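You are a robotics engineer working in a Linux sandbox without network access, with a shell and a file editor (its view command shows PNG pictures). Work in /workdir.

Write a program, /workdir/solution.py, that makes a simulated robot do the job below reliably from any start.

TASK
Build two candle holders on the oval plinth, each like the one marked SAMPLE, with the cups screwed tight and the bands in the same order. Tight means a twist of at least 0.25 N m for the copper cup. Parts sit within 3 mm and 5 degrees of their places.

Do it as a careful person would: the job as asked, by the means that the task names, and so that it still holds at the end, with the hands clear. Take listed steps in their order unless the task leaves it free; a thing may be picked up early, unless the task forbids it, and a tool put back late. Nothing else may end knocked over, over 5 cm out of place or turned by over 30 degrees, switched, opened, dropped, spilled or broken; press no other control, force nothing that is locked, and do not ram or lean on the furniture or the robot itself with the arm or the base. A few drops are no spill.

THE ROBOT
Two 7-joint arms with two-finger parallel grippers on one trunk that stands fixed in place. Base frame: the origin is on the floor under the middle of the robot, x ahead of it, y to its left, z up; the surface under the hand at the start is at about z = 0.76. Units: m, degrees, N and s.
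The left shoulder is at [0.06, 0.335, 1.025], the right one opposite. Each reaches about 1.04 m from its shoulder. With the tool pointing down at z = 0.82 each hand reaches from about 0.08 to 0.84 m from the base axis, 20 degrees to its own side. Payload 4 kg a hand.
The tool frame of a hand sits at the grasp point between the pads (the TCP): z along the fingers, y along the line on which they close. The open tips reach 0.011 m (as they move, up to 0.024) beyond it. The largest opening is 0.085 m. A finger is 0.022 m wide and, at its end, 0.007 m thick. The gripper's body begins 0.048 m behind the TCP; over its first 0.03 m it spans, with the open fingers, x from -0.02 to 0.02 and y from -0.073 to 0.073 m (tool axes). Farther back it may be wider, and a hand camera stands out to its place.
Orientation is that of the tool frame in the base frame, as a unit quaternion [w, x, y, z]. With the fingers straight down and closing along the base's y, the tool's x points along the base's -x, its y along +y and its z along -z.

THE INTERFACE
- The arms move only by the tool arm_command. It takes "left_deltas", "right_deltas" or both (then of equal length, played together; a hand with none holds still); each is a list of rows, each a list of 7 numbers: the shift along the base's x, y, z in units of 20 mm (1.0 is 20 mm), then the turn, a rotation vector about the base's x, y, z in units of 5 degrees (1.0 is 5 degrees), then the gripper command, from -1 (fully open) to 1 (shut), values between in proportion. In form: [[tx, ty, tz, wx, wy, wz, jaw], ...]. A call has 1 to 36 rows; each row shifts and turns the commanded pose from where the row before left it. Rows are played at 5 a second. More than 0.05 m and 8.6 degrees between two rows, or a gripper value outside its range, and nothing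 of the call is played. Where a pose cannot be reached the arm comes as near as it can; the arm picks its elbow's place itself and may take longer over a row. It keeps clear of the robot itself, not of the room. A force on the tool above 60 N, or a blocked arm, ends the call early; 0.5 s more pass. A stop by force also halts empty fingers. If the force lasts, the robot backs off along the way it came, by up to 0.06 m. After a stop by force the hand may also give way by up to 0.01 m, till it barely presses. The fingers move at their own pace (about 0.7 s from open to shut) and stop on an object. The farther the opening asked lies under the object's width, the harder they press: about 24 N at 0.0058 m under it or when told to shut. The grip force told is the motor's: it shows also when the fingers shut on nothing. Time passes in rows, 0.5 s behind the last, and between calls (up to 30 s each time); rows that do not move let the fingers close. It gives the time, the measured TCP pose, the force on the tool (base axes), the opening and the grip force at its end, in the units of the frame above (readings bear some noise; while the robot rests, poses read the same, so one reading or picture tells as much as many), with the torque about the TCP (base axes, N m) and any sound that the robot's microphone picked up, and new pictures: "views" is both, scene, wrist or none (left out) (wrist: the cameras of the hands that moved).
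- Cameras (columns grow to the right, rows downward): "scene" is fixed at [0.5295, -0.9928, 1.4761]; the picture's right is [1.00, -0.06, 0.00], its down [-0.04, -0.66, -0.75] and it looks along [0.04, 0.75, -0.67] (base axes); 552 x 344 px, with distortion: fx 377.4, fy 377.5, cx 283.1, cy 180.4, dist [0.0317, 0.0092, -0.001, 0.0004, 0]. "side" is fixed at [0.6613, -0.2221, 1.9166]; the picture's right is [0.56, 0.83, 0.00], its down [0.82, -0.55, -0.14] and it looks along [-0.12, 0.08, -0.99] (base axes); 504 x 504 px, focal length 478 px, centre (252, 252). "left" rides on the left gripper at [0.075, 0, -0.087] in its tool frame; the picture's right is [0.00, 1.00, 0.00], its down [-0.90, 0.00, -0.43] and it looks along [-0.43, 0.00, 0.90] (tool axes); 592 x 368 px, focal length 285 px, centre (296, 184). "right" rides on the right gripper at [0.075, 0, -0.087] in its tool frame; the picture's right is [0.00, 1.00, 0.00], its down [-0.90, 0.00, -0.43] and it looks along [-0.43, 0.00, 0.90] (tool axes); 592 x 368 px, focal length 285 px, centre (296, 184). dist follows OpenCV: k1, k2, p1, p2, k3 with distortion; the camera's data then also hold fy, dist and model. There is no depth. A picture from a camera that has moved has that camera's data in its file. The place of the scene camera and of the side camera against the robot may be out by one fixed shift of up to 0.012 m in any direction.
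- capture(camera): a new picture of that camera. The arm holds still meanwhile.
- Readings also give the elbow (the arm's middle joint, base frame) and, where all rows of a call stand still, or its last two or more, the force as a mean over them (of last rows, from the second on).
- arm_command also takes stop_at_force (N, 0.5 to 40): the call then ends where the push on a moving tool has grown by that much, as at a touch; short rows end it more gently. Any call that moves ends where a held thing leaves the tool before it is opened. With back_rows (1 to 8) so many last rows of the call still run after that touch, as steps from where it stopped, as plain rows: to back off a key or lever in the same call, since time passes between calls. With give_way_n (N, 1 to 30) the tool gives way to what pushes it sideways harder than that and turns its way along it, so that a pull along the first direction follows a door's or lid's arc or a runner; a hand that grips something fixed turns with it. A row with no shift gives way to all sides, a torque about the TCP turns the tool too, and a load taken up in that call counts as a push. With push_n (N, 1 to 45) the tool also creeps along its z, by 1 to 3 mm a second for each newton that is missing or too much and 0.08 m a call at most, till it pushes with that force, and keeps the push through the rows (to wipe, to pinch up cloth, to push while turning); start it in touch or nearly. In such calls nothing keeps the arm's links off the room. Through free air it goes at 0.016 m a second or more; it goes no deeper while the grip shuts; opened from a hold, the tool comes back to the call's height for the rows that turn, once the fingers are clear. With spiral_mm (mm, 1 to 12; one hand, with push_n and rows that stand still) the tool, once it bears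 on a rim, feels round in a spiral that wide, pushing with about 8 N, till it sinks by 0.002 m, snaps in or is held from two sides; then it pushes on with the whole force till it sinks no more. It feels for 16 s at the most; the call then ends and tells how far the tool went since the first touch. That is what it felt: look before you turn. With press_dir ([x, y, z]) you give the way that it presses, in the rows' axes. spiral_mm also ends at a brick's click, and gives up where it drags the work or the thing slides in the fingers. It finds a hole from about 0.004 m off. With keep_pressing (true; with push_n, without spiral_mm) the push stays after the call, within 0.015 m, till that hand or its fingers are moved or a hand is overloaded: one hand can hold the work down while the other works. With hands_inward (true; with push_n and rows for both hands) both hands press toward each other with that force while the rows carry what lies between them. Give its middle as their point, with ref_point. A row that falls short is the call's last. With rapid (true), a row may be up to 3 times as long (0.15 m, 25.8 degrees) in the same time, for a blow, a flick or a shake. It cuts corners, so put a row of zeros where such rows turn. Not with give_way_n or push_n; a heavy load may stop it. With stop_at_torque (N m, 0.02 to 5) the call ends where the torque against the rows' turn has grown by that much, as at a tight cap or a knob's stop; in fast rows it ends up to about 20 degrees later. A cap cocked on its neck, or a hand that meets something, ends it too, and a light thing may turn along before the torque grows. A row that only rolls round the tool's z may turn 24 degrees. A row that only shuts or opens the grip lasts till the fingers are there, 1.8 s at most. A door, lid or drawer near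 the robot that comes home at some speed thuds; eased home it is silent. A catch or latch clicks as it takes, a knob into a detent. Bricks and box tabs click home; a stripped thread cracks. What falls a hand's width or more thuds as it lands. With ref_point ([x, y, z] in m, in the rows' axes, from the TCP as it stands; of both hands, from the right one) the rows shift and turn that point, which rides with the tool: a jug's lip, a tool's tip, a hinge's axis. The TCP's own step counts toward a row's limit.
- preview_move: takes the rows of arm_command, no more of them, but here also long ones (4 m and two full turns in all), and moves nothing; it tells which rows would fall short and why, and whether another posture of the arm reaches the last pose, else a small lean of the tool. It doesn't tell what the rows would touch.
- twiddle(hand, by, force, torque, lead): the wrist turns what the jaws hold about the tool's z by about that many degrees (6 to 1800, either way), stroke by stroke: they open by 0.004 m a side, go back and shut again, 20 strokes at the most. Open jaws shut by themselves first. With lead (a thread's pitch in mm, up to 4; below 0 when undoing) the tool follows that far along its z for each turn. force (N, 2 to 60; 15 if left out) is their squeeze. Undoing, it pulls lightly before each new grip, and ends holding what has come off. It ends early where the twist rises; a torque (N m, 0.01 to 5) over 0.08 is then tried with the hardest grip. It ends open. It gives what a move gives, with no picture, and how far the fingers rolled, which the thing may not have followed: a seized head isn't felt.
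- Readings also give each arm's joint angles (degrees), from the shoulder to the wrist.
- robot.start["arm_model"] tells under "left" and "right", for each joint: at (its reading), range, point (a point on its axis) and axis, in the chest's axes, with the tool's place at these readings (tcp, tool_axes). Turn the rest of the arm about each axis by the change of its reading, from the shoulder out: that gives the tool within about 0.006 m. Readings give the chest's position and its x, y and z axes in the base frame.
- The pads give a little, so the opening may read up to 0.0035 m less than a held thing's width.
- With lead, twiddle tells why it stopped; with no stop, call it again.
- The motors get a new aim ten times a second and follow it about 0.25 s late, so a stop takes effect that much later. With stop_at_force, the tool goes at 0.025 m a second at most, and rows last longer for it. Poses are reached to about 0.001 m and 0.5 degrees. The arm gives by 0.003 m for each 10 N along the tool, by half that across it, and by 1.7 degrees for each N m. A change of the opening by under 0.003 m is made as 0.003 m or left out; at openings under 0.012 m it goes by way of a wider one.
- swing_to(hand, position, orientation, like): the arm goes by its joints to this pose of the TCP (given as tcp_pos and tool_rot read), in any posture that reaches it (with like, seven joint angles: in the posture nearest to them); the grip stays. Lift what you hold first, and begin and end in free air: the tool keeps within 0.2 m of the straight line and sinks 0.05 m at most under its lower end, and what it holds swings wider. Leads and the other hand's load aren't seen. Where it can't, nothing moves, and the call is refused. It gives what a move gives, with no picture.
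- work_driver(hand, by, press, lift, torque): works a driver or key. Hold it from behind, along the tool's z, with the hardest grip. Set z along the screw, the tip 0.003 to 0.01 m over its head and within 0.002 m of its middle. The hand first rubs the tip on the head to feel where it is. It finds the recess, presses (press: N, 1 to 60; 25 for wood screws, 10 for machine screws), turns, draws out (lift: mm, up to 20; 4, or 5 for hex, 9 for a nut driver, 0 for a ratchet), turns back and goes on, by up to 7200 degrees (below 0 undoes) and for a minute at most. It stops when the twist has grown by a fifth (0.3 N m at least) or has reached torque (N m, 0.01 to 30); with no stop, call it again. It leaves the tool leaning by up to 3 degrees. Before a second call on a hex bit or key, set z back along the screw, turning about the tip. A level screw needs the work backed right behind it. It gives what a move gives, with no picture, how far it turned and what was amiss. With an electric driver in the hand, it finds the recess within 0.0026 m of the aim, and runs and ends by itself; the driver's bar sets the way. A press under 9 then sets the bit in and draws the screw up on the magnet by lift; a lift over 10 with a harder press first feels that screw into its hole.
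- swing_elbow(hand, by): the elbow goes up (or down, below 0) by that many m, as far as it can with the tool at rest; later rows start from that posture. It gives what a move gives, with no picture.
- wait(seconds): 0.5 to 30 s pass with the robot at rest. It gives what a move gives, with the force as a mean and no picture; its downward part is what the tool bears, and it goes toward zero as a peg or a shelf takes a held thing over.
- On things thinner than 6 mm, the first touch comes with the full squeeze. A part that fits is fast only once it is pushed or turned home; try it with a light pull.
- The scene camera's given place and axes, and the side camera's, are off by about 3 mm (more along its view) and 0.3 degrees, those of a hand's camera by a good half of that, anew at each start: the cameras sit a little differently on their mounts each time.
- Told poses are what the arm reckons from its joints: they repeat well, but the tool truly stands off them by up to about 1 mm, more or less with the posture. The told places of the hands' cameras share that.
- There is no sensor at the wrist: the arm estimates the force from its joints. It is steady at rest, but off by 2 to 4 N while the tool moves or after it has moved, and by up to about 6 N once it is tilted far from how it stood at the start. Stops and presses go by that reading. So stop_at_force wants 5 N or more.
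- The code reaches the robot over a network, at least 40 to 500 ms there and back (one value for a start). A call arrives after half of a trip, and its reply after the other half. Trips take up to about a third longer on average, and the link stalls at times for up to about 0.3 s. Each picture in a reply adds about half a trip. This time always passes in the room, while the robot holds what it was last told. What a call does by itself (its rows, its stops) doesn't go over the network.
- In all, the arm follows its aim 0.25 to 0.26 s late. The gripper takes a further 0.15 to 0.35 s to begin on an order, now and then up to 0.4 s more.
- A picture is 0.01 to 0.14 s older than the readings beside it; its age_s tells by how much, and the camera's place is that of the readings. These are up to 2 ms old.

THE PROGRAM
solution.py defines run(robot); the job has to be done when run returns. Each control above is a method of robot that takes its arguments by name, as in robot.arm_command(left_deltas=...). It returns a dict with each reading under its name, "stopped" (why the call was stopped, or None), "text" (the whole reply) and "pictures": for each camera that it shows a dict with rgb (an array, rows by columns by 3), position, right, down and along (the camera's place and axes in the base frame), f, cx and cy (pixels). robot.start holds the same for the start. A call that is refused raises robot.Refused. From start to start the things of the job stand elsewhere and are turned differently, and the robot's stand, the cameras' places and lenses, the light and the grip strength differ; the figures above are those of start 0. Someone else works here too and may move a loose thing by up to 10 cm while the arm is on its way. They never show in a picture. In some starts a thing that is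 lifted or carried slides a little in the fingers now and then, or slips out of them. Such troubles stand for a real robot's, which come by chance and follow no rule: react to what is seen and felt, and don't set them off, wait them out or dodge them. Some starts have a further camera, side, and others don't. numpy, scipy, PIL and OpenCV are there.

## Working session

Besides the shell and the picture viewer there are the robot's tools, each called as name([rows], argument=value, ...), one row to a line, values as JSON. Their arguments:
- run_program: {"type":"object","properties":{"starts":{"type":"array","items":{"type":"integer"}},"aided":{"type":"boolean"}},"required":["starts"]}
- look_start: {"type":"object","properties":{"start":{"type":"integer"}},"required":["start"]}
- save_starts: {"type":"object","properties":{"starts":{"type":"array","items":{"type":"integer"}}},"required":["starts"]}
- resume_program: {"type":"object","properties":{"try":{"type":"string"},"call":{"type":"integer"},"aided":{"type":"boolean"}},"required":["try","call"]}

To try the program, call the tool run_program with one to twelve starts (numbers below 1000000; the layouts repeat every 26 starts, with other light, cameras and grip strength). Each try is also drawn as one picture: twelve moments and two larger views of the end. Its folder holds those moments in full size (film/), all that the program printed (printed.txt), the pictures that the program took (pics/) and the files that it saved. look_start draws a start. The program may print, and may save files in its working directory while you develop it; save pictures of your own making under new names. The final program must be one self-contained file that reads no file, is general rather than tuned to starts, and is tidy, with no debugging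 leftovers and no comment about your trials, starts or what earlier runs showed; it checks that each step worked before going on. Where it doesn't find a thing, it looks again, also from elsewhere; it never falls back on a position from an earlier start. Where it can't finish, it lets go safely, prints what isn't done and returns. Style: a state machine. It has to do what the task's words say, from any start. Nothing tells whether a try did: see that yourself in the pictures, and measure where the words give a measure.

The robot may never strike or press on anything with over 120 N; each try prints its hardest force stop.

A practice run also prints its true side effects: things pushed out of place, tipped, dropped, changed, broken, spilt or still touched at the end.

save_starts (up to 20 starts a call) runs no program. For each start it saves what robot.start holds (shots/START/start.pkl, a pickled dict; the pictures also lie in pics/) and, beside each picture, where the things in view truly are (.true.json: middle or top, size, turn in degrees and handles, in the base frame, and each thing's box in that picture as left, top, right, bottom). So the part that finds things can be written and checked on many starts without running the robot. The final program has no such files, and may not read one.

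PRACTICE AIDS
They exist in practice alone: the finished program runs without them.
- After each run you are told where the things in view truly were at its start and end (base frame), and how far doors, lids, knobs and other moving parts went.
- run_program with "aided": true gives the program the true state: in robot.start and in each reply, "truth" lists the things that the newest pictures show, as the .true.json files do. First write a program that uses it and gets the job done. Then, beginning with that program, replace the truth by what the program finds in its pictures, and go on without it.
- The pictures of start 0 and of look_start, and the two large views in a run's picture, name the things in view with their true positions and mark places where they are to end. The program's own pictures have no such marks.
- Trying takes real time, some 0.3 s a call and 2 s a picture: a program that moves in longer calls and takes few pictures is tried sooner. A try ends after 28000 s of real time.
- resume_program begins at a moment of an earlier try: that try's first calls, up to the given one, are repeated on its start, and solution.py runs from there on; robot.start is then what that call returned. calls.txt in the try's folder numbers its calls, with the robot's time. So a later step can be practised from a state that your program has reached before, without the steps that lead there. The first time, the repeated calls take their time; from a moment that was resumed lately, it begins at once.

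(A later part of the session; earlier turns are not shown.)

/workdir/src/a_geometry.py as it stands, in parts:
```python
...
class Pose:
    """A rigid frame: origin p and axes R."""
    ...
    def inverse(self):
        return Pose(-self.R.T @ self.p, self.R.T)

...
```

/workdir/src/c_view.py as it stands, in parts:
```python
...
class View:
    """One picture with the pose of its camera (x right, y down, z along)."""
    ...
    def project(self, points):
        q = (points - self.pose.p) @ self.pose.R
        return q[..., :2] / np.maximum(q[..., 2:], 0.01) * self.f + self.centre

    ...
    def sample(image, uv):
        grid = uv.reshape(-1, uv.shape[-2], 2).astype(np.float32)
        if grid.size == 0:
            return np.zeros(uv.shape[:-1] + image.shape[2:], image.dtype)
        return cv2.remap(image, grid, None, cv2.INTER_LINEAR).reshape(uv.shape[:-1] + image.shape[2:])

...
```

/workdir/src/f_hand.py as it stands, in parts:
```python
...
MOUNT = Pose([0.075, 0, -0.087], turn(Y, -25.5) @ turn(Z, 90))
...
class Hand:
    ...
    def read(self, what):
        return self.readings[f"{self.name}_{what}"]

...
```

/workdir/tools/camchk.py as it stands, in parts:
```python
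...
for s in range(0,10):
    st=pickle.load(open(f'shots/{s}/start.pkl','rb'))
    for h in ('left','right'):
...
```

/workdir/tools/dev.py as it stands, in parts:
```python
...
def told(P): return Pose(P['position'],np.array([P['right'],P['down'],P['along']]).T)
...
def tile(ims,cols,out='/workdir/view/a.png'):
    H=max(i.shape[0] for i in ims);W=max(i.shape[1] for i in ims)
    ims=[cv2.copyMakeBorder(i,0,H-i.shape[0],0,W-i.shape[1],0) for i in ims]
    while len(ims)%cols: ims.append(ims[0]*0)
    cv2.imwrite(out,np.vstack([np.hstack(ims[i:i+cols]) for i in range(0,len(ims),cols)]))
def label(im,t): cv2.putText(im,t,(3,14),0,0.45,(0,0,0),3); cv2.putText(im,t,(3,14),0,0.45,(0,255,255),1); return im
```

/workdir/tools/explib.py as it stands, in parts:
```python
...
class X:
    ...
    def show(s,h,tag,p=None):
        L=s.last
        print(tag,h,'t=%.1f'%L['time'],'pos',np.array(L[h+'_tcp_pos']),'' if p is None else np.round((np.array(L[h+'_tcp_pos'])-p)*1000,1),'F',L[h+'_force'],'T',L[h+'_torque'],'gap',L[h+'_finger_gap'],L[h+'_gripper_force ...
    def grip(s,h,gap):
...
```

```bash
cd /workdir && cat src/a_geometry.py src/b_shapes.py src/c_view.py src/f_hand.py
```

```text
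import cv2
import numpy as np
from scipy import ndimage
from scipy.spatial.transform import Rotation

X, Y, Z = np.eye(3)


# ---------------------------------------------------------------- geometry

def turn(axis, degrees):
    return Rotation.from_rotvec(np.asarray(axis, float) * degrees, degrees=True).as_matrix()


def unit(v):
    return v / np.maximum(np.linalg.norm(v, axis=-1, keepdims=True), 1e-12)


def heading(v):
    return float(np.degrees(np.arctan2(v[1], v[0])))


def level(degrees):
    """The level unit vector with this heading."""
    return turn(Z, degrees) @ X


def apart(a, b):
    """Distance between two points, seen from above."""
    return float(np.hypot(a[0] - b[0], a[1] - b[1]))


def angle(a, b):
    return float(np.degrees(np.arccos(np.clip(unit(a) @ unit(b), -1, 1))))


def swing(a, b):
    """The smallest rotation that takes direction a to direction b."""
    axis = np.cross(a, b)
    return turn(unit(axis) if np.linalg.norm(axis) > 1e-9 else X, angle(a, b))


class Pose:
    """A rigid frame: origin p and axes R."""

    def __init__(self, p=(0, 0, 0), R=np.eye(3)):
        self.p, self.R = np.array(p, float), np.array(R, float)

    def __mul__(self, other):
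        return Pose(self.p + self.R @ other.p, self.R @ other.R)

    def inverse(self):
        return Pose(-self.R.T @ self.p, self.R.T)

    def apply(self, points):
        return np.asarray(points) @ self.R.T + self.p

    def shifted(self, by):
        return Pose(self.p + by, self.R)

    @property
    def axis(self):
        return self.R[:, 2]


# ---------------------------------------------------------------- shapes of the parts

class Piece:
    """A convex turned body: a profile of (z, radius), a bore (radius, from z), and a stretch along x."""

    def __init__(self, profile, bore=(0, 0), stretch=0.0, x=0.0):
        self.z, self.r = np.array(profile, float).T / 1000
        self.bore, self.stretch, self.x = np.array(bore) / 1000, stretch / 1000, x / 1000
        self.cloud = np.vstack([self.ring(z, r) for z, r in zip(self.z, self.r)])

    def ring(self, z, r, n=48):
        a = (np.arange(n) + 0.5) * 2 * np.pi / n
        x = self.x + r * np.cos(a) + self.stretch * np.sign(np.cos(a))
        return np.column_stack([x, r * np.sin(a), np.full(n, z)])

    def contains(self, points, skin=0.0003):
        z = points[..., 2]
        rho = np.hypot(np.maximum(np.abs(points[..., 0] - self.x) - self.stretch, 0), points[..., 1])
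        solid = (z > self.z[0] + skin) & (z < self.z[-1] - skin) & (rho < np.interp(z, self.z, self.r) - skin)
        return solid & ~((rho < self.bore[0] + skin) & (z > self.bore[1] - skin)) if self.bore[0] else solid


class Shape:
    """A part as pieces and sharp rims (z, radius) of its first piece; the origin is the middle of its underside."""

    RAY = np.concatenate([np.arange(1, 21) * 0.002, 0.04 + np.arange(1, 11) * 0.008])

    def __init__(self, pieces, rims):
        self.pieces = pieces
        self.rims = [pieces[0].ring(z / 1000, r / 1000) for z, r in rims]
        self.cloud = np.vstack([piece.cloud for piece in pieces])
        self.height = self.cloud[:, 2].max()
        self.radius = self.cloud[:, 1].max()

    def outline(self, view, pose, spacing=3.0):
        """Visible points on the silhouette and the rims, in the part's frame, and their normals in the picture."""
        loops = list(self.rims)
        for piece in self.pieces:
            uv = view.project(pose.apply(piece.cloud))
            loops.append(piece.cloud[cv2.convexHull(uv.astype(np.float32), returnPoints=False)[:, 0]])
        points, normals, labels = [], [], []
        for label, loop in enumerate(loops):
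            loop = np.vstack([loop, loop[:1]])
            uv = view.project(pose.apply(loop))
            run = np.concatenate([[0], np.cumsum(np.linalg.norm(np.diff(uv, axis=0), axis=1))])
            at = np.linspace(0, run[-1], int(np.clip(run[-1] / spacing, 12, 160)), endpoint=False)
            points.append(np.column_stack([np.interp(at, run, loop[:, k]) for k in range(3)]))
            way = np.diff(uv, axis=0)[np.clip(np.searchsorted(run, at, "right") - 1, 0, len(uv) - 2)]
            normals.append(unit(way[:, ::-1] * [1, -1]))
            labels.append(np.full(len(at), label))
        points, normals, labels = np.vstack(points), np.vstack(normals), np.concatenate(labels)
        seen = self.in_sight(view, pose, points)
        self.labels = labels[seen]
        return points[seen], normals[seen]

    def in_sight(self, view, pose, points):
        eye = pose.inverse().apply(view.pose.p)
        along = points[:, None] + unit(eye - points)[:, None] * self.RAY[:, None]
        hidden = np.any([piece.contains(along).any(axis=1) for piece in self.pieces], axis=0)
        return ~hidden & view.shows(pose.apply(points))


def dome(radius, height, skirt):
    a = np.radians(np.linspace(0, 80, 9))
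    return [(0, radius)] + list(zip(skirt + (height - skirt) * np.sin(a) / np.sin(a[-1]), radius * np.cos(a)))


SHAPES = {
    "band": Shape([Piece([(0, 28.5), (18, 28.5)], bore=(25.2, 0))], [(18, 28.2), (18, 25.2), (0, 25.2)]),
    "foot": Shape([Piece(dome(28.5, 20, 3))], [(20, 4.5)]),
    "bead": Shape([Piece([(0, 7.5), (22, 7.5)])], [(22, 7.5), (22, 4.5)]),
    "candle": Shape([Piece([(0, 17), (38, 17)])], [(38, 17)]),
    "cup": Shape([Piece([(34, 24), (113, 24)]), Piece([(0, 28.3), (34, 28.3)])],
                 [(113, 24), (113, 19), (34, 28.3), (34, 24)]),
    "plinth": Shape([Piece([(0, 43), (12, 43)], stretch=56),
                     Piece([(12, 3), (67, 3)], x=-55), Piece([(12, 3), (67, 3)], x=55)], [(12, 43)]),
}


# ---------------------------------------------------------------- pictures and edge fitting

class View:
    """One picture with the pose of its camera (x right, y down, z along)."""

    def __init__(self, picture, pose, covered=None):
        self.pose, self.f = pose, picture["f"]
        self.centre = np.array([picture["cx"], picture["cy"]]) - 0.5
        self.rgb = cv2.GaussianBlur(picture["rgb"].astype(np.float32), (0, 0), 0.7)
        self.tone = np.log(self.rgb + 60)
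        self.slopes = [cv2.Sobel(self.tone, cv2.CV_32F, *d, scale=1 / 8) for d in ((1, 0), (0, 1))]
        self.clear = np.ones(self.rgb.shape[:2], np.uint8)
        for corners in covered or []:
            cv2.fillConvexPoly(self.clear, cv2.convexHull(np.round(self.project(corners)).astype(np.int32)), 0)
        self.clear = cv2.erode(self.clear, np.ones((7, 7), np.uint8), borderValue=0)

    def project(self, points):
        q = (points - self.pose.p) @ self.pose.R
        return q[..., :2] / np.maximum(q[..., 2:], 0.01) * self.f + self.centre

    @staticmethod
    def sample(image, uv):
        grid = uv.reshape(-1, uv.shape[-2], 2).astype(np.float32)
        if grid.size == 0:
            return np.zeros(uv.shape[:-1] + image.shape[2:], image.dtype)
        return cv2.remap(image, grid, None, cv2.INTER_LINEAR).reshape(uv.shape[:-1] + image.shape[2:])

    def shows(self, points):
        return self.sample(self.clear, self.project(points)) > 0

    def edges(self, uv, normals, offsets):
        """Strength of the edges that run square to the normals, at these offsets along them."""
        at = uv[:, None] + normals[:, None] * offsets[:, None]
        du, dv = (self.sample(slope, at) for slope in self.slopes)
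        nu, nv = normals.T[:, :, None, None]
        across, along = (np.linalg.norm(s, axis=2) for s in (du * nu + dv * nv, dv * nu - du * nv))
        return np.maximum(across - 0.7 * along, 0)

    def jacobian(self, points, normals, pivot):
        """Pixels along the normals for each metre of shift and radian of turn about the pivot."""
        q = (points - self.pose.p) @ self.pose.R
        pull = np.column_stack([normals, -(normals * q[:, :2]).sum(axis=1) / q[:, 2]]) * self.f / q[:, 2:]
        pull = pull @ self.pose.R.T
        return np.hstack([pull, np.cross(points - pivot, pull)])


EDGE = 0.025


def nearest_edges(view, uv, normals, reach):
    """Offset to the likeliest edge within reach (pixels) of each point, and how far to trust it."""
    offsets = np.arange(-reach - 0.5, reach + 0.75, 0.5)
    strength = view.edges(uv, normals, offsets)
    before, here, after = strength[:, :-2], strength[:, 1:-1], strength[:, 2:]
    trust = here / (here + EDGE) * ((here >= before) & (here > after))
    best = np.argmax(trust * np.exp(-0.5 * (offsets[1:-1] / (0.7 * reach)) ** 2), axis=1)
    a, b, c, trust = (m[np.arange(len(uv)), best] for m in (before, here, after, trust))
    return offsets[1:-1][best] + np.clip(0.25 * (a - c) / np.minimum(a - 2 * b + c, -1e-9), -0.5, 0.5), trust


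def fit(shape, views, pose, slack, reaches=(5, 4, 3, 2, 2, 2)):
    """Move the pose till the shape's outline lies on edges.

    slack is how far each of x, y, z (m) and the turns about them (degrees) may plausibly go.
    Returns the pose and the share of the outline that edges bear out.
    """
    slack = np.array(slack, float) * np.repeat([1, np.pi / 180], 3)
    moved, support = np.zeros(6), 0.0
    for reach in reaches:
        pivot = pose.apply(Z * shape.height / 2)
        rows, gaps, trusts = [], [], []
        for view in views:
            local, normals = shape.outline(view, pose)
            points = pose.apply(local)
            gap, trust = nearest_edges(view, view.project(points), normals, reach)
            rows.append(view.jacobian(points, normals, pivot) * slack)
            gaps.append(gap)
            trusts.append(trust)
        rows, gaps, trusts = np.vstack(rows), np.concatenate(gaps), np.concatenate(trusts)
        if len(gaps) < 12:
            return pose, 0.0
        step = np.zeros(6)
        for scale in (reach, 0.5 * reach, 0.3 * reach, 0.3 * reach):
            weights = trusts ** 2 / (1 + ((gaps - rows @ step) / scale) ** 2) ** 2
            step = np.linalg.solve(rows.T @ (rows * weights[:, None]) + np.eye(6), rows.T @ (weights * gaps) - moved)
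        moved += step
        support = float(np.mean(np.minimum(2 * trusts, 1) ** 2 * np.exp(-0.5 * (gaps - rows @ step) ** 2)))
        spin = Rotation.from_rotvec((step * slack)[3:]).as_matrix()
        pose = Pose(pivot + (step * slack)[:3] + spin @ (pose.p - pivot), spin @ pose.R)
    return pose, support


# ---------------------------------------------------------------- the hands

OPEN = 0.085
TOOL_LENGTH = 0.3095
MOUNT = Pose([0.075, 0, -0.087], turn(Y, -25.5) @ turn(Z, 90))


def tip_reach(gap):
    """How far the finger tips stand beyond the TCP at this opening."""
    return float(np.sqrt(0.0572 ** 2 - (gap / 2 - 0.005) ** 2) - 0.0332)


class Hand:
    """One arm. A tool pose is made of a place, a direction and a roll; roll 0 has the camera facing outward."""

    def __init__(self, robot, name, readings):
        self.robot, self.name, self.readings = robot, name, readings
        self.side = 1 if name == "left" else -1
        self.shoulder = np.array([0.06, 0.335 * self.side, 1.025])
        self.opening = OPEN
        self.mount = MOUNT

    def read(self, what):
        return self.readings[f"{self.name}_{what}"]

    @property
    def pose(self):
        return Pose(self.read("tcp_pos"), Rotation.from_quat(np.roll(self.read("tool_rot"), -1)).as_matrix())

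    @property
    def gap(self):
        return self.read("finger_gap")

    def outward(self, p):
        return unit((p - self.shoulder) * [1, 1, 0])

    def frame(self, p, along, roll):
        yaw = heading(self.outward(p)) - self.side * roll
        return Pose(p, swing(-Z, along) @ turn(Z, yaw) @ np.diag([1.0, -1, -1]))

    def roll(self, pose):
        yaw = heading(swing(pose.axis, -Z) @ pose.R[:, 0])
        return (self.side * (heading(self.outward(pose.p)) - yaw) + 145) % 360 - 145

    def between(self, start, end, step=0.04, degrees=7.5):
        """Poses from start (left out) to end, rolling the way that the wrist's range allows."""
        rolls = self.roll(start), self.roll(end)
        spin = rolls[1] - rolls[0] + self.side * (heading(self.outward(start.p)) - heading(self.outward(end.p)))
        n = int(np.ceil(max(np.linalg.norm(end.p - start.p) / step,
                            np.hypot(spin, angle(start.axis, end.axis)) / degrees, 1)))
        return [self.frame(start.p + t * (end.p - start.p), unit(start.axis + t * (end.axis - start.axis)),
                           rolls[0] + t * (rolls[1] - rolls[0])) for t in np.arange(1, n + 1) / n]

    def rows(self, poses):
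        rows, last = [], self.pose
        for pose in poses:
            shift = pose.p - last.p
            spin = Rotation.from_matrix(pose.R @ last.R.T).as_rotvec(degrees=True)
            n = int(max(np.linalg.norm(shift) / 0.049, np.linalg.norm(spin) / 8.5)) + 1
            rows += [[*(shift / 0.02 / n), *(spin / 5 / n), 1 - 2 * self.opening / OPEN]] * n
            last = pose
        return [[float(v) for v in row] for row in rows]

    def play(self, poses, rest=0, look=False, **options):
        """Run through the poses, then stand still for some rows. Returns whether nothing stopped the arm."""
        rows = self.rows(poses) + [[0.0] * 6 + [1 - 2 * self.opening / OPEN]] * (rest + look)
        while rows:
            chunk, rows = rows[:36], rows[36:]
            views = "wrist" if look and not rows else "none"
            self.readings.update(self.robot.arm_command(**{f"{self.name}_deltas": chunk}, views=views, **options))
            if self.readings["stopped"]:
                return False
        return True

    def set_opening(self, opening):
        self.opening = opening
        self.play([], rest=1)
```

```bash
cd /workdir && cat tools/dev.py tools/grid.py tools/layouts.py exp6.py; head -c 3000 view/summ.txt
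```

```text
import pickle,glob,json,sys,os
G={}
for f in sorted(glob.glob('/workdir/src/[a-z]_*.py')):
    exec(compile(open(f).read(),f,'exec'),globals())
np.set_printoptions(precision=4,suppress=True,linewidth=200)
def told(P): return Pose(P['position'],np.array([P['right'],P['down'],P['along']]).T)
def loadpic(path):
    P=json.load(open(path[:-4]+'.json')); P['rgb']=cv2.imread(path)[:,:,::-1].copy(); return P
def overlay(view,items,sc=4,box=None,pad=12,size=None):
    pts=[]
    for sh,pose in items:
        l,n=sh.outline(view,pose); pts.append(view.project(pose.apply(l)))
    pts=np.vstack(pts)
    if box is None:
        if len(pts)==0: pts=np.array([[296,184.]])
        c=(pts.min(0)+pts.max(0))/2; r=(pts.max(0)-pts.min(0)).max()/2+pad; box=[c[0]-r,c[1]-r,c[0]+r,c[1]+r]
    if size: sc=size/(box[2]-box[0])
    M=np.array([[sc,0,-box[0]*sc],[0,sc,-box[1]*sc]])
    im=cv2.warpAffine(view.rgb.astype(np.uint8),M,(int(round((box[2]-box[0])*sc)),int(round((box[3]-box[1])*sc))),flags=cv2.INTER_CUBIC)[:,:,::-1].copy()
    for p in pts: cv2.circle(im,tuple(np.round((p-box[:2])*sc*16).astype(int)),16,(0,255,0),-1,cv2.LINE_AA,4)
    return im
def tile(ims,cols,out='/workdir/view/a.png'):
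    H=max(i.shape[0] for i in ims);W=max(i.shape[1] for i in ims)
    ims=[cv2.copyMakeBorder(i,0,H-i.shape[0],0,W-i.shape[1],0) for i in ims]
    while len(ims)%cols: ims.append(ims[0]*0)
    cv2.imwrite(out,np.vstack([np.hstack(ims[i:i+cols]) for i in range(0,len(ims),cols)]))
def label(im,t): cv2.putText(im,t,(3,14),0,0.45,(0,0,0),3); cv2.putText(im,t,(3,14),0,0.45,(0,255,255),1); return im
import sys,cv2,numpy as np
# grid.py out cols scale files...
out,cols,sc=sys.argv[1],int(sys.argv[2]),float(sys.argv[3])
ims=[]
for f in sys.argv[4:]:
    crop=None
    if '@' in f: f,c=f.split('@'); crop=[int(v) for v in c.split(',')]
    i=cv2.imread(f)
    if crop: i=i[crop[1]:crop[3],crop[0]:crop[2]]
    i=cv2.resize(i,None,fx=sc,fy=sc,interpolation=cv2.INTER_CUBIC if sc>1 else cv2.INTER_AREA)
    cv2.putText(i,f.split('/')[-1][:-4],(3,14),0,0.45,(0,255,255),1)
    ims.append(i)
H=max(i.shape[0] for i in ims);W=max(i.shape[1] for i in ims)
ims=[cv2.copyMakeBorder(i,0,H-i.shape[0],0,W-i.shape[1],0) for i in ims]
while len(ims)%cols: ims.append(ims[0]*0)
cv2.imwrite(out,np.vstack([np.hstack(ims[i:i+cols]) for i in range(0,len(ims),cols)]))
import json,glob,numpy as np
def layout(s):
    th={}
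    for f in sorted(glob.glob(f'/workdir/shots/{s%26}/pics/*.true.json')):
        for t in json.load(open(f))['things']: th[(t['name'],tuple(t['centre']))]=t
    return list(th.values())
import pickle
def run(robot):
    R=dict(robot.start); log=[]
    H={n:Hand(robot,n,R) for n in ('left','right')}
    def keep(h,tag): log.append(dict(tag=tag,hand=h.name,pose=(h.pose.p,h.pose.R),gap=h.gap,pic=R['pictures'][h.name],truth=R.get('truth'),q=h.read('joint angles')))
    for h in H.values(): keep(h,'start')
    def camera(h,c,yaw=0):
        Rm=turn(Z,yaw)@turn(Y,-25.5)@np.diag([1.,-1,-1])
        return Pose(np.array(c)-Rm@MOUNT.p,Rm)
    for n,ys in (('left',(0.2,0.42)),('right',(0.0,-0.22,-0.45))):
        h=H[n]
        for y in ys:
            t=camera(h,[0.59,y,1.15]); h.play(h.between(h.pose,t),look=True); keep(h,'survey')
            if np.linalg.norm(h.pose.p-t.p)>0.003: print('short',n,y,h.pose.p-t.p)
    h=H['right']
    t=h.frame(np.array([0.56,-0.2,1.0]),unit(np.array([0.35,0.05,-1])),160); h.play(h.between(h.pose,t),look=True); keep(h,'sample')
    h.opening=0; h.play([],rest=6,look=True); keep(h,'shut')
    print('grip',h.read('gripper_force'))
    pickle.dump(log,open('log.pkl','wb'))
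== 0 ['left', 'right', 'scene', 'side'] [0.4224, 0.182, 1.0963] [0.4933, -0.2276, 1.0102] [-0.0001, 0.0, 1.025]
    black rhinestone band [0.522, -0.204, 0.769] [0.059, 0.059, 0.018] 113.0 0 [0.76, 0.778] 
    black rhinestone band [0.581, -0.463, 0.769] [0.059, 0.059, 0.018] 122.0 0 [0.76, 0.778] 
    copper cup [0.695, 0.118, 0.816] [0.057, 0.057, 0.113] -68.0 0 [0.76, 0.873] 
    crystal bead [0.568, -0.087, 0.771] [0.036, 0.034, 0.022] -71.0 0 [0.76, 0.782] 
    crystal bead [0.692, -0.021, 0.771] [0.036, 0.034, 0.022] -7.0 0 [0.76, 0.782] 
    domed foot [0.567, -0.345, 0.77] [0.057, 0.057, 0.02] -148.0 0 [0.76, 0.78] 
    domed foot [0.6, 0.228, 0.77] [0.057, 0.057, 0.02] -3.0 0 [0.76, 0.78] 
    oval plinth [0.658, -0.176, 0.794] [0.198, 0.086, 0.067] 90.0 0 [0.76, 0.827] 
    pink flameless candle [0.567, -0.603, 0.788] [0.035, 0.034, 0.056] -50.0 0 [0.76, 0.816] 
    pink flameless candle [0.614, 0.039, 0.788] [0.035, 0.034, 0.056] -99.0 0 [0.76, 0.816] 
    pink rhinestone band [0.531, 0.025, 0.769] [0.059, 0.059, 0.018] 43.0 0 [0.76, 0.778] 
    pink rhinestone band [0.661, -0.343, 0.769] [0.059, 0.059, 0.018] -109.0 0 [0.76, 0.778] 
    silver rhinestone band [0.474, -0.485, 0.769] [0.059, 0.059, 0.018] -144.0 0 [0.76, 0.778] 
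    silver rhinestone band [0.515, 0.26, 0.769] [0.059, 0.059, 0.018] 67.0 0 [0.76, 0.778] 
    silver rhinestone band [0.596, 0.138, 0.769] [0.059, 0.059, 0.018] -122.0 0 [0.76, 0.778] 
    silver rhinestone band [0.71, -0.591, 0.769] [0.059, 0.059, 0.018] -47.0 0 [0.76, 0.778] 
== 1 ['left', 'right', 'scene', 'side'] [0.467, 0.2777, 1.0212] [0.4414, -0.1305, 1.0683] [-0.0001, 0.0, 1.0249]
    black rhinestone band [0.549, -0.151, 0.769] [0.059, 0.059, 0.018] 4.0 0 [0.76, 0.778] 
    black rhinestone band [0.593, 0.273, 0.769] [0.059, 0.059, 0.018] 162.0 0 [0.76, 0.778] 
    copper cup [0.718, 0.164, 0.787] [0.057, 0.057, 0.113] 67.0 93 [0.756, 0.819] 
    crystal bead [0.539, 0.06, 0.771] [0.036, 0.034, 0.022] 114.0 0 [0.76, 0.782] 
    crystal bead [0.655, 0.058, 0.771] [0.036, 0.034, 0.022] 173.0 0 [0.76, 0.782] 
    domed foot [0.499, -0.304, 0.77] [0.057, 0.057, 0.02] 51.0 0 [0.76, 0.78] 
    domed foot [0.568, 0.137, 0.77] [0.057, 0.057, 0.02] -171.0 0 [0.76, 0.78] 
    oval plinth [0.64, -0.095, 0.794] [0.198, 0.086, 0.067] -90.0 0 [0.76, 0.827] 
    pink flameless candle [0.593, -0.497, 0.788] [0.035, 0.034, 0.056] -4.0 0 [0.76, 0.816] 
    pink flameless candle [0.715, -0.134, 0.788] [0.035, 0.034, 0.056] 170.0 0 [0.76, 0.816] 
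    pink rhinestone band [0.522, -0.044, 0.769] [0.059, 0.059, 0.018] 125.0 0 [0.76, 0.778] 
    pink rhinestone band [0.676, -0.271, 0.769] [0.059, 0.059, 0.018] -74.0 0 [0.76, 0.778] 
    silver rhinestone band [0.498, 0.253, 0.769] [0.059, 0.059, 0.018] 56.0 0 [0.76, 0.778] 
    silver rhinestone band [0.54, 0.389, 0.769] [0.059, 0.059, 0.018] 79.0 0 [0.76, 0.778] 
    silver rhinestone band [0.545, -0.419, 0.769] [0.059, 0.059, 0.018] -137.0 0 [0.76, 0.778] 
    silver rhine
```

View /workdir/start0/pics/000_scene.png

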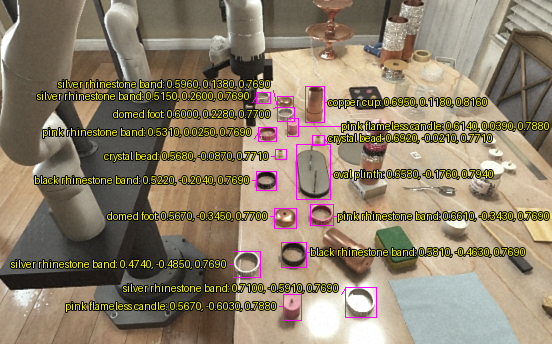

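```bash
cd /workdir && cat > /tmp/v1.py <<'E'
exec(open('/workdir/tools/dev.py').read())
ims=[]
for s in (1,13):
    L=pickle.load(open(f'runs/012_start{s}/log.pkl','rb'))
    for e in L:
        if e['tag'] in('survey','sample'): ims.append(label(e['pic']['rgb'][:,:,::-1].copy(),f"{s} {e['hand']} {e['tag']}"))
tile(ims,3)
E
python3 /tmp/v1.py
```

```text
(no output)
```

View /workdir/view/a.png

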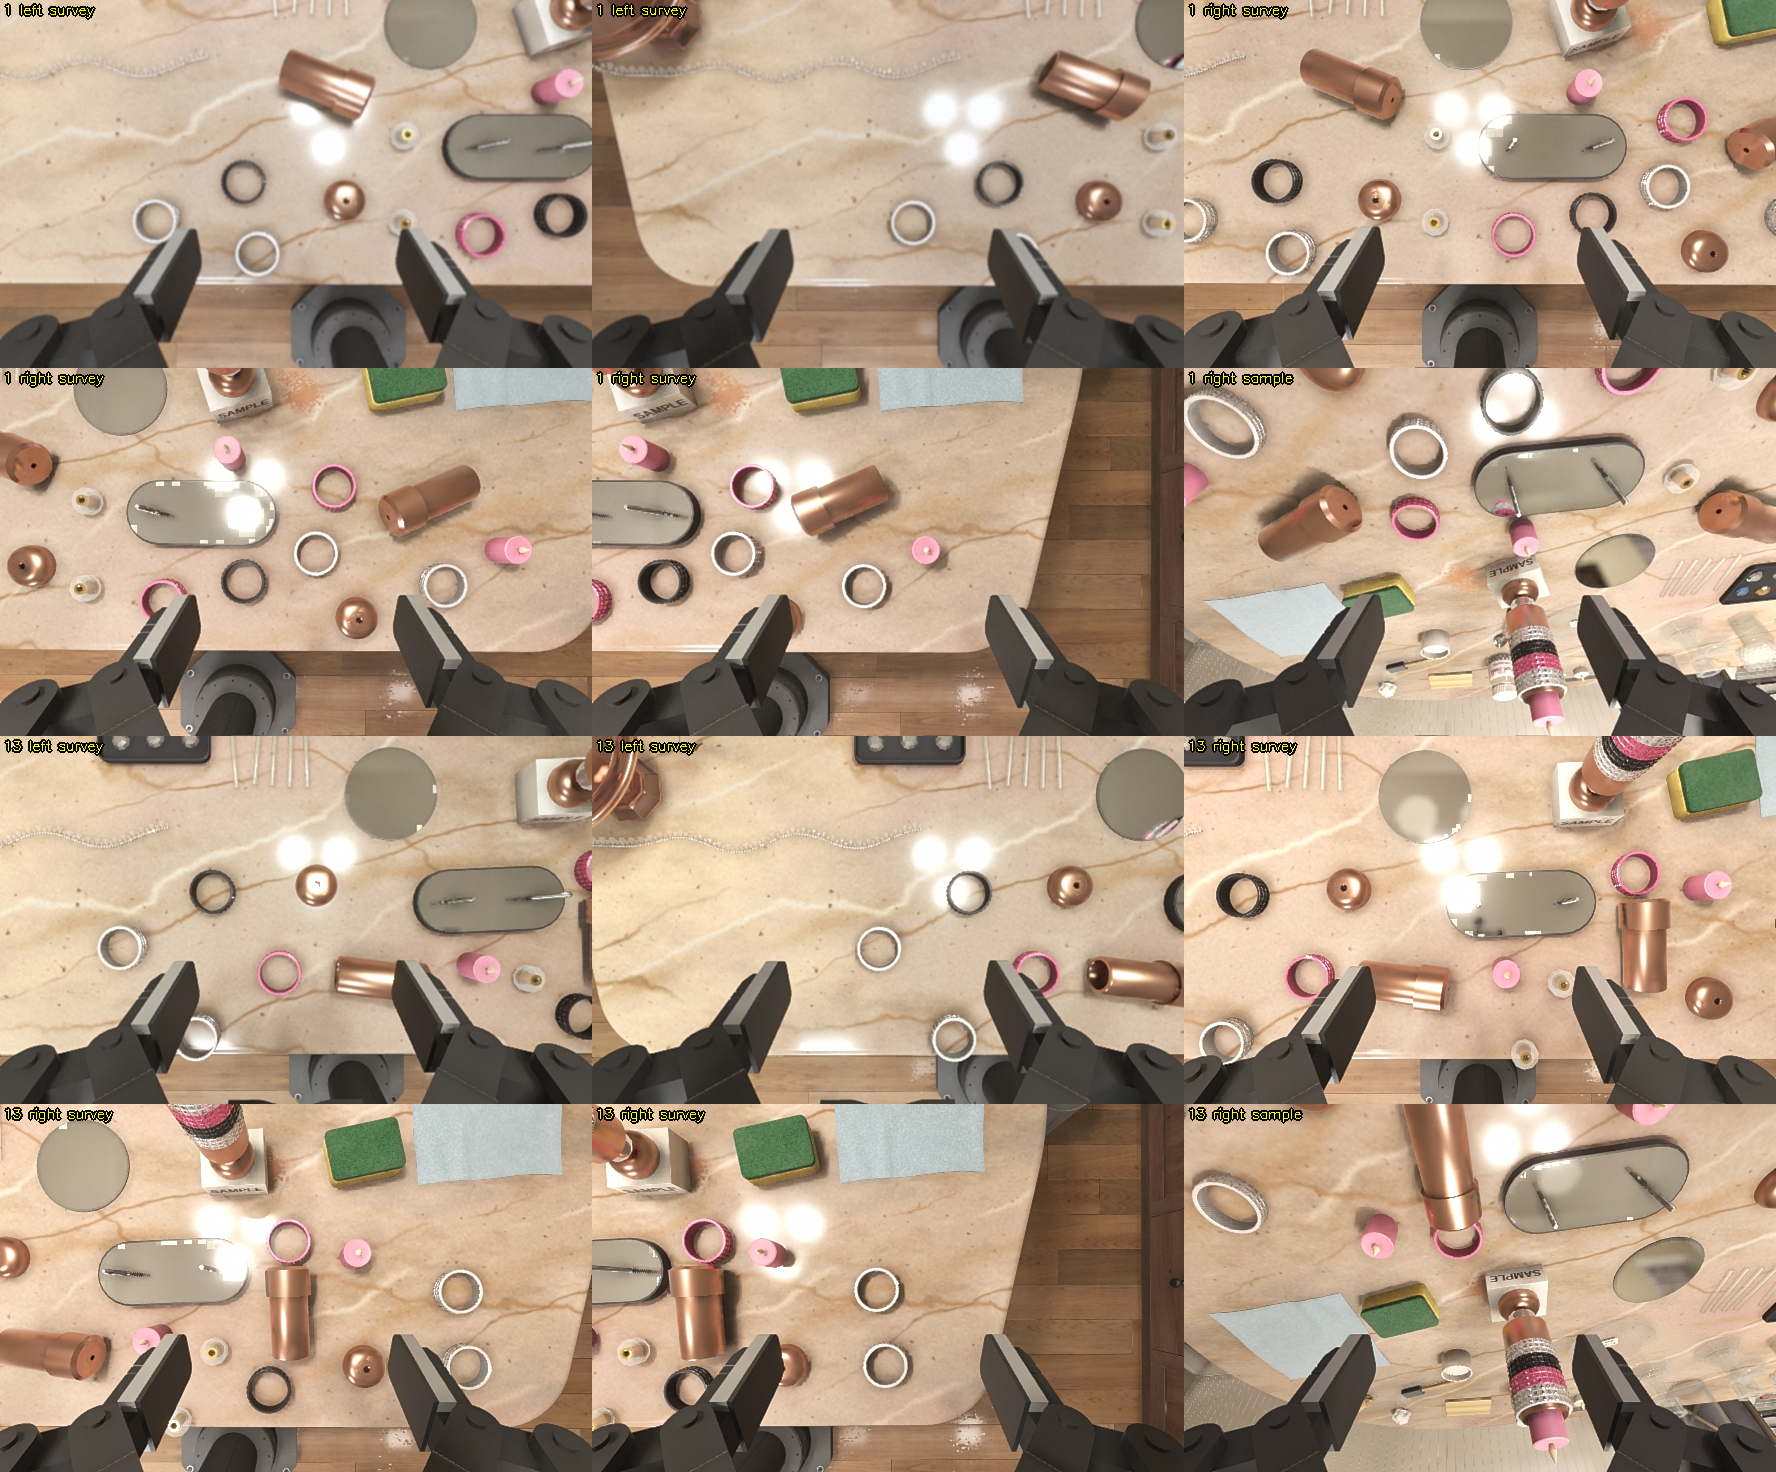

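```bash
cd /workdir && cat > /tmp/v1.py <<'E'
exec(open('/workdir/tools/dev.py').read())
ims=[]
for s in (2,4,17,19,21,24):
    L=pickle.load(open(f'runs/012_start{s}/log.pkl','rb'))
    S=[e for e in L if e['tag']=='survey']
    for e in (S[0],S[3]): ims.append(label(e['pic']['rgb'][:,:,::-1].copy(),f"{s} {e['hand']} {e['tag']}"))
tile(ims,3)
E
python3 /tmp/v1.py
```

```text
(no output)
```

View /workdir/view/a.png

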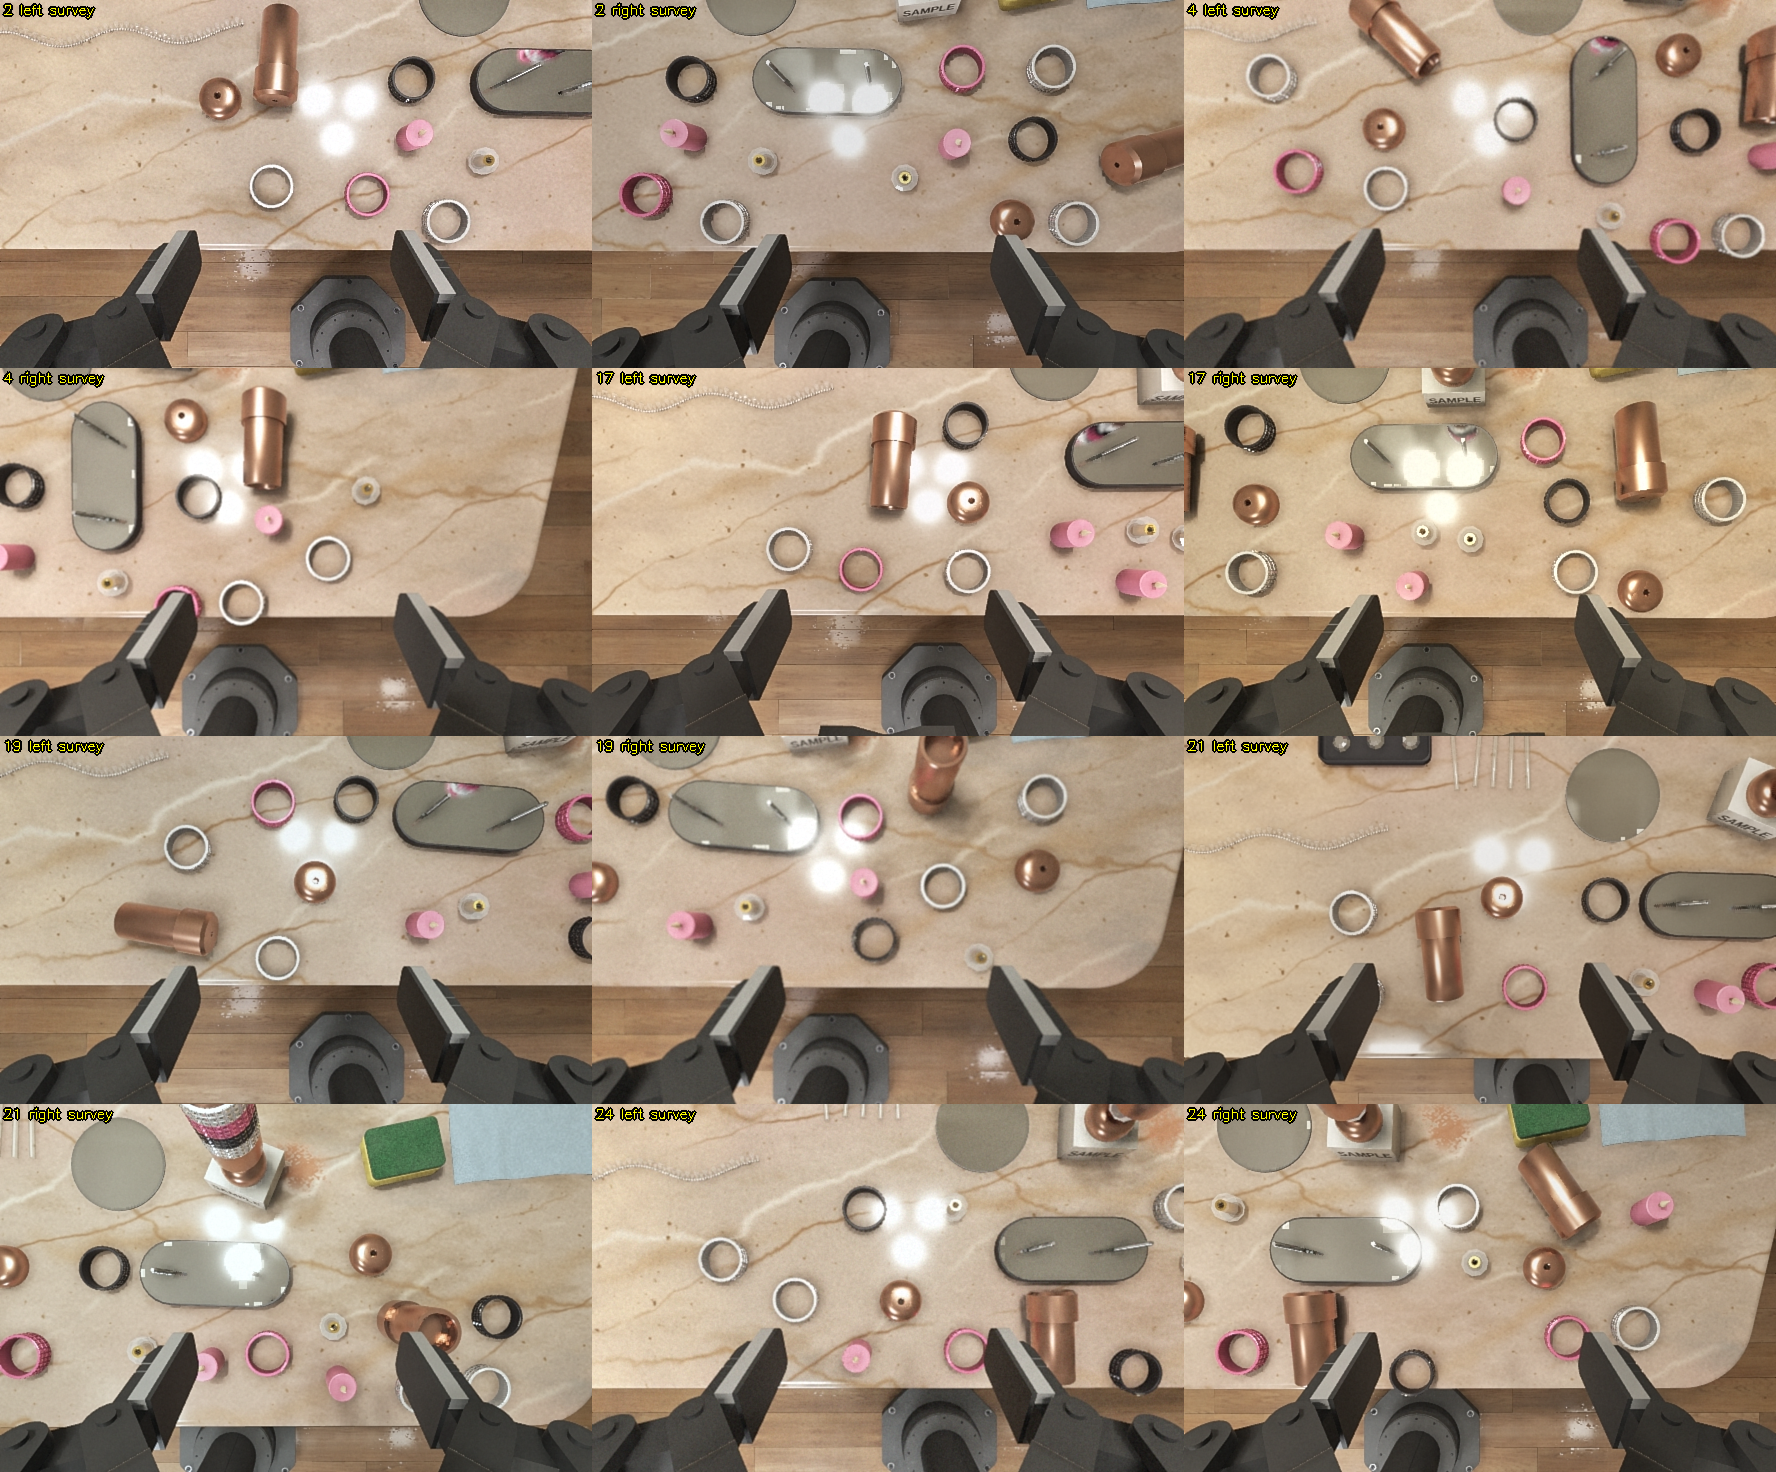

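```bash
cd /workdir && cat > /tmp/v2.py <<'E'
exec(open('/workdir/tools/dev.py').read())
ims=[]
for s in (2,17):
    L=pickle.load(open(f'runs/012_start{s}/log.pkl','rb'))
    S=[e for e in L if e['tag']=='survey']
    e=S[3]; im=e['pic']['rgb'][:,:,::-1]
    T=Pose(*e['pose']); C=T.inverse()*told(e['pic']); print(C.p, Rotation.from_matrix(MOUNT.R.T@C.R).as_rotvec(degrees=True), e['gap'],e['pic']['f'])
    for x0 in (110,372):
        ims.append(cv2.resize(im[215:355,x0:x0+110],None,fx=5,fy=5,interpolation=cv2.INTER_CUBIC))
    e=L[-1]; im=e['pic']['rgb'][:,:,::-1]
    ims.append(cv2.resize(im[195:335,241:351],None,fx=5,fy=5,interpolation=cv2.INTER_CUBIC))
tile(ims,3)
E
python3 /tmp/v2.py
```

```text
[ 0.0744 -0.0012 -0.0869] [0.0579 0.0369 0.0715] 0.0851 284.8
[ 0.0755  0.0003 -0.0866] [ 0.0371  0.04   -0.0204] 0.0851 284.8
```

View /workdir/view/a.png

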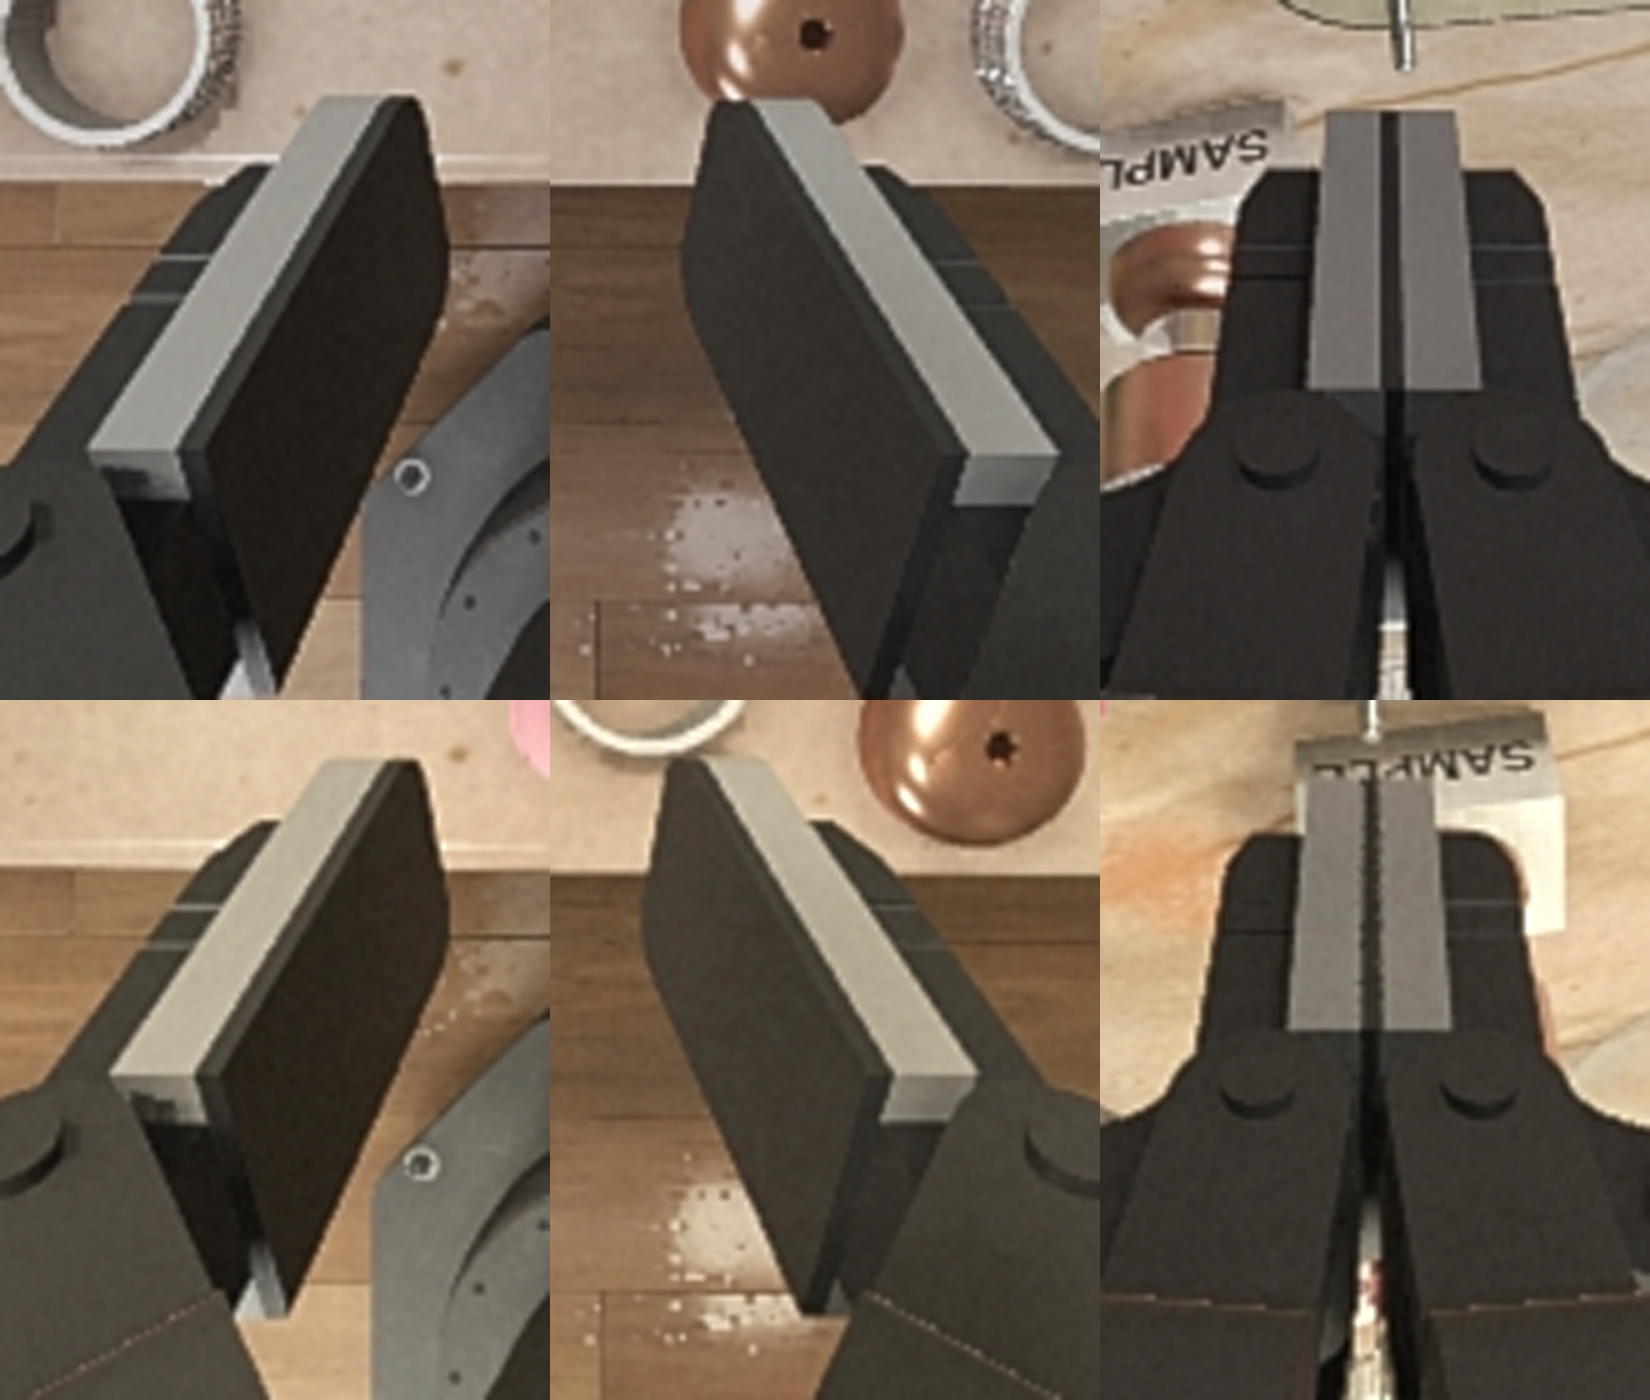

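```bash
cd /workdir && cat > /tmp/cal.py <<'E'
exec(open('/workdir/tools/dev.py').read())
from scipy.optimize import minimize
pics=[]
for s in range(26):
    S=pickle.load(open(f'shots/{s}/start.pkl','rb'))
    for n in ('left','right'): pics.append((s,n,S['pictures'][n],S[n+'_finger_gap']))
def edges(d):
    yi,yo,z0,z1,xs=d
    E=[]
    for sg in (1,-1):
        def seg(a,b,inward,n):
            a=np.array(a)*[1,sg,1]; b=np.array(b)*[1,sg,1]
            t=np.linspace(0,1,n)[:,None]; E.append((a+t*(b-a),np.tile(np.array(inward)*[1,sg,1],(n,1))))
        seg((0.011,yi,-0.024),(0.011,yi,0.006),(0,1,0),20)
        seg((0.011,yo,-0.024),(0.011,yo,-0.004),(0,-1,0),14)
        seg((xs,yi+0.0007,z0),(xs,yo-0.0007,z0),(1,0,0),8)
    return E
def prep(P):
    v=View(P,MOUNT); g=cv2.GaussianBlur(P['rgb'].astype(np.float32).mean(2),(0,0),0.8); return v,g
def score(v,g,E,shifts,w=0.0004):
    pts=np.vstack([e[0] for e in E]); inw=np.vstack([e[1] for e in E])
    a=v.sample(g,v.project(pts+inw*w+shifts[:,None])); b=v.sample(g,v.project(pts-inw*w+shifts[:,None]))
    return ((a-b)/(a+b+60)).mean(1)
def grid(r,n): return np.stack(np.meshgrid(*[np.linspace(-r,r,n)]*3,indexing='ij'),-1).reshape(-1,3)
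def solve(v,g,E):
    c=np.zeros(3)
    for r,n,w in ((0.006,17,0.0008),(0.001,11,0.0004),(0.0002,7,0.0004)):
        G_=c+grid(r,n); s=score(v,g,E,G_,w); c=G_[s.argmax()]
    return c,s.max()
V=[prep(p[2]) for p in pics]
d=[0.0437,0.0492,-0.0265,0.011,0.007]
for it in range(3):
    E=edges(d); R=[solve(v,g,E) for v,g in V]; C=np.array([r[0] for r in R])
    print(d,'mean',C.mean(0)*1000,'sd',C.std(0)*1000,'score',np.mean([r[1] for r in R]),np.min([r[1] for r in R]))
    # per-edge residual
    out=[]
    for k in range(3):
        o=np.linspace(-0.002,0.002,81); t=np.zeros(81)
        for (v,g),c in zip(V,C):
            for e in (E[k],E[k+3]): t+=score(v,g,[e],c+o[:,None]*e[1][0])
        out.append(o[t.argmax()])
    print(np.array(out)*1000); d[0]+=out[0]; d[1]-=out[1]; d[4]+=out[2]
ims=[]
for k in range(0,52,7):
    v,g=V[k]; im=cv2.resize(pics[k][2]['rgb'][210:350,110:490,::-1],None,fx=2.3,fy=2.3,interpolation=cv2.INTER_CUBIC)
    for e in E:
        for p in v.project(e[0]+C[k]): cv2.circle(im,tuple(np.round(((p-[110,210]+0.5)*2.3-0.5)*16).astype(int)),16,(0,255,0),-1,cv2.LINE_AA,4)
    ims.append(label(im,str(np.round(C[k]*1000,1))))
tile(ims,2)
E
python3 /tmp/cal.py
```

```text
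[0.0437, 0.0492, -0.0265, 0.011, 0.007] mean [ 0.5599 -0.0096  2.4176] sd [1.8225 1.3828 2.6482] score 0.16868956 0.11162697
[0.1  0.1  0.05]
[np.float64(0.043800000000000006), np.float64(0.0491), -0.0265, 0.011, np.float64(0.007050000000000001)] mean [ 0.5522 -0.0093  2.5128] sd [1.8132 1.3791 2.5158] score 0.17277266 0.11166375
[0.   0.   0.05]
[np.float64(0.043800000000000006), np.float64(0.0491), -0.0265, 0.011, np.float64(0.0071)] mean [ 0.551  -0.008   2.6449] sd [1.8159 1.3822 2.5985] score 0.173441 0.11229636
[0. 0. 0.]
```

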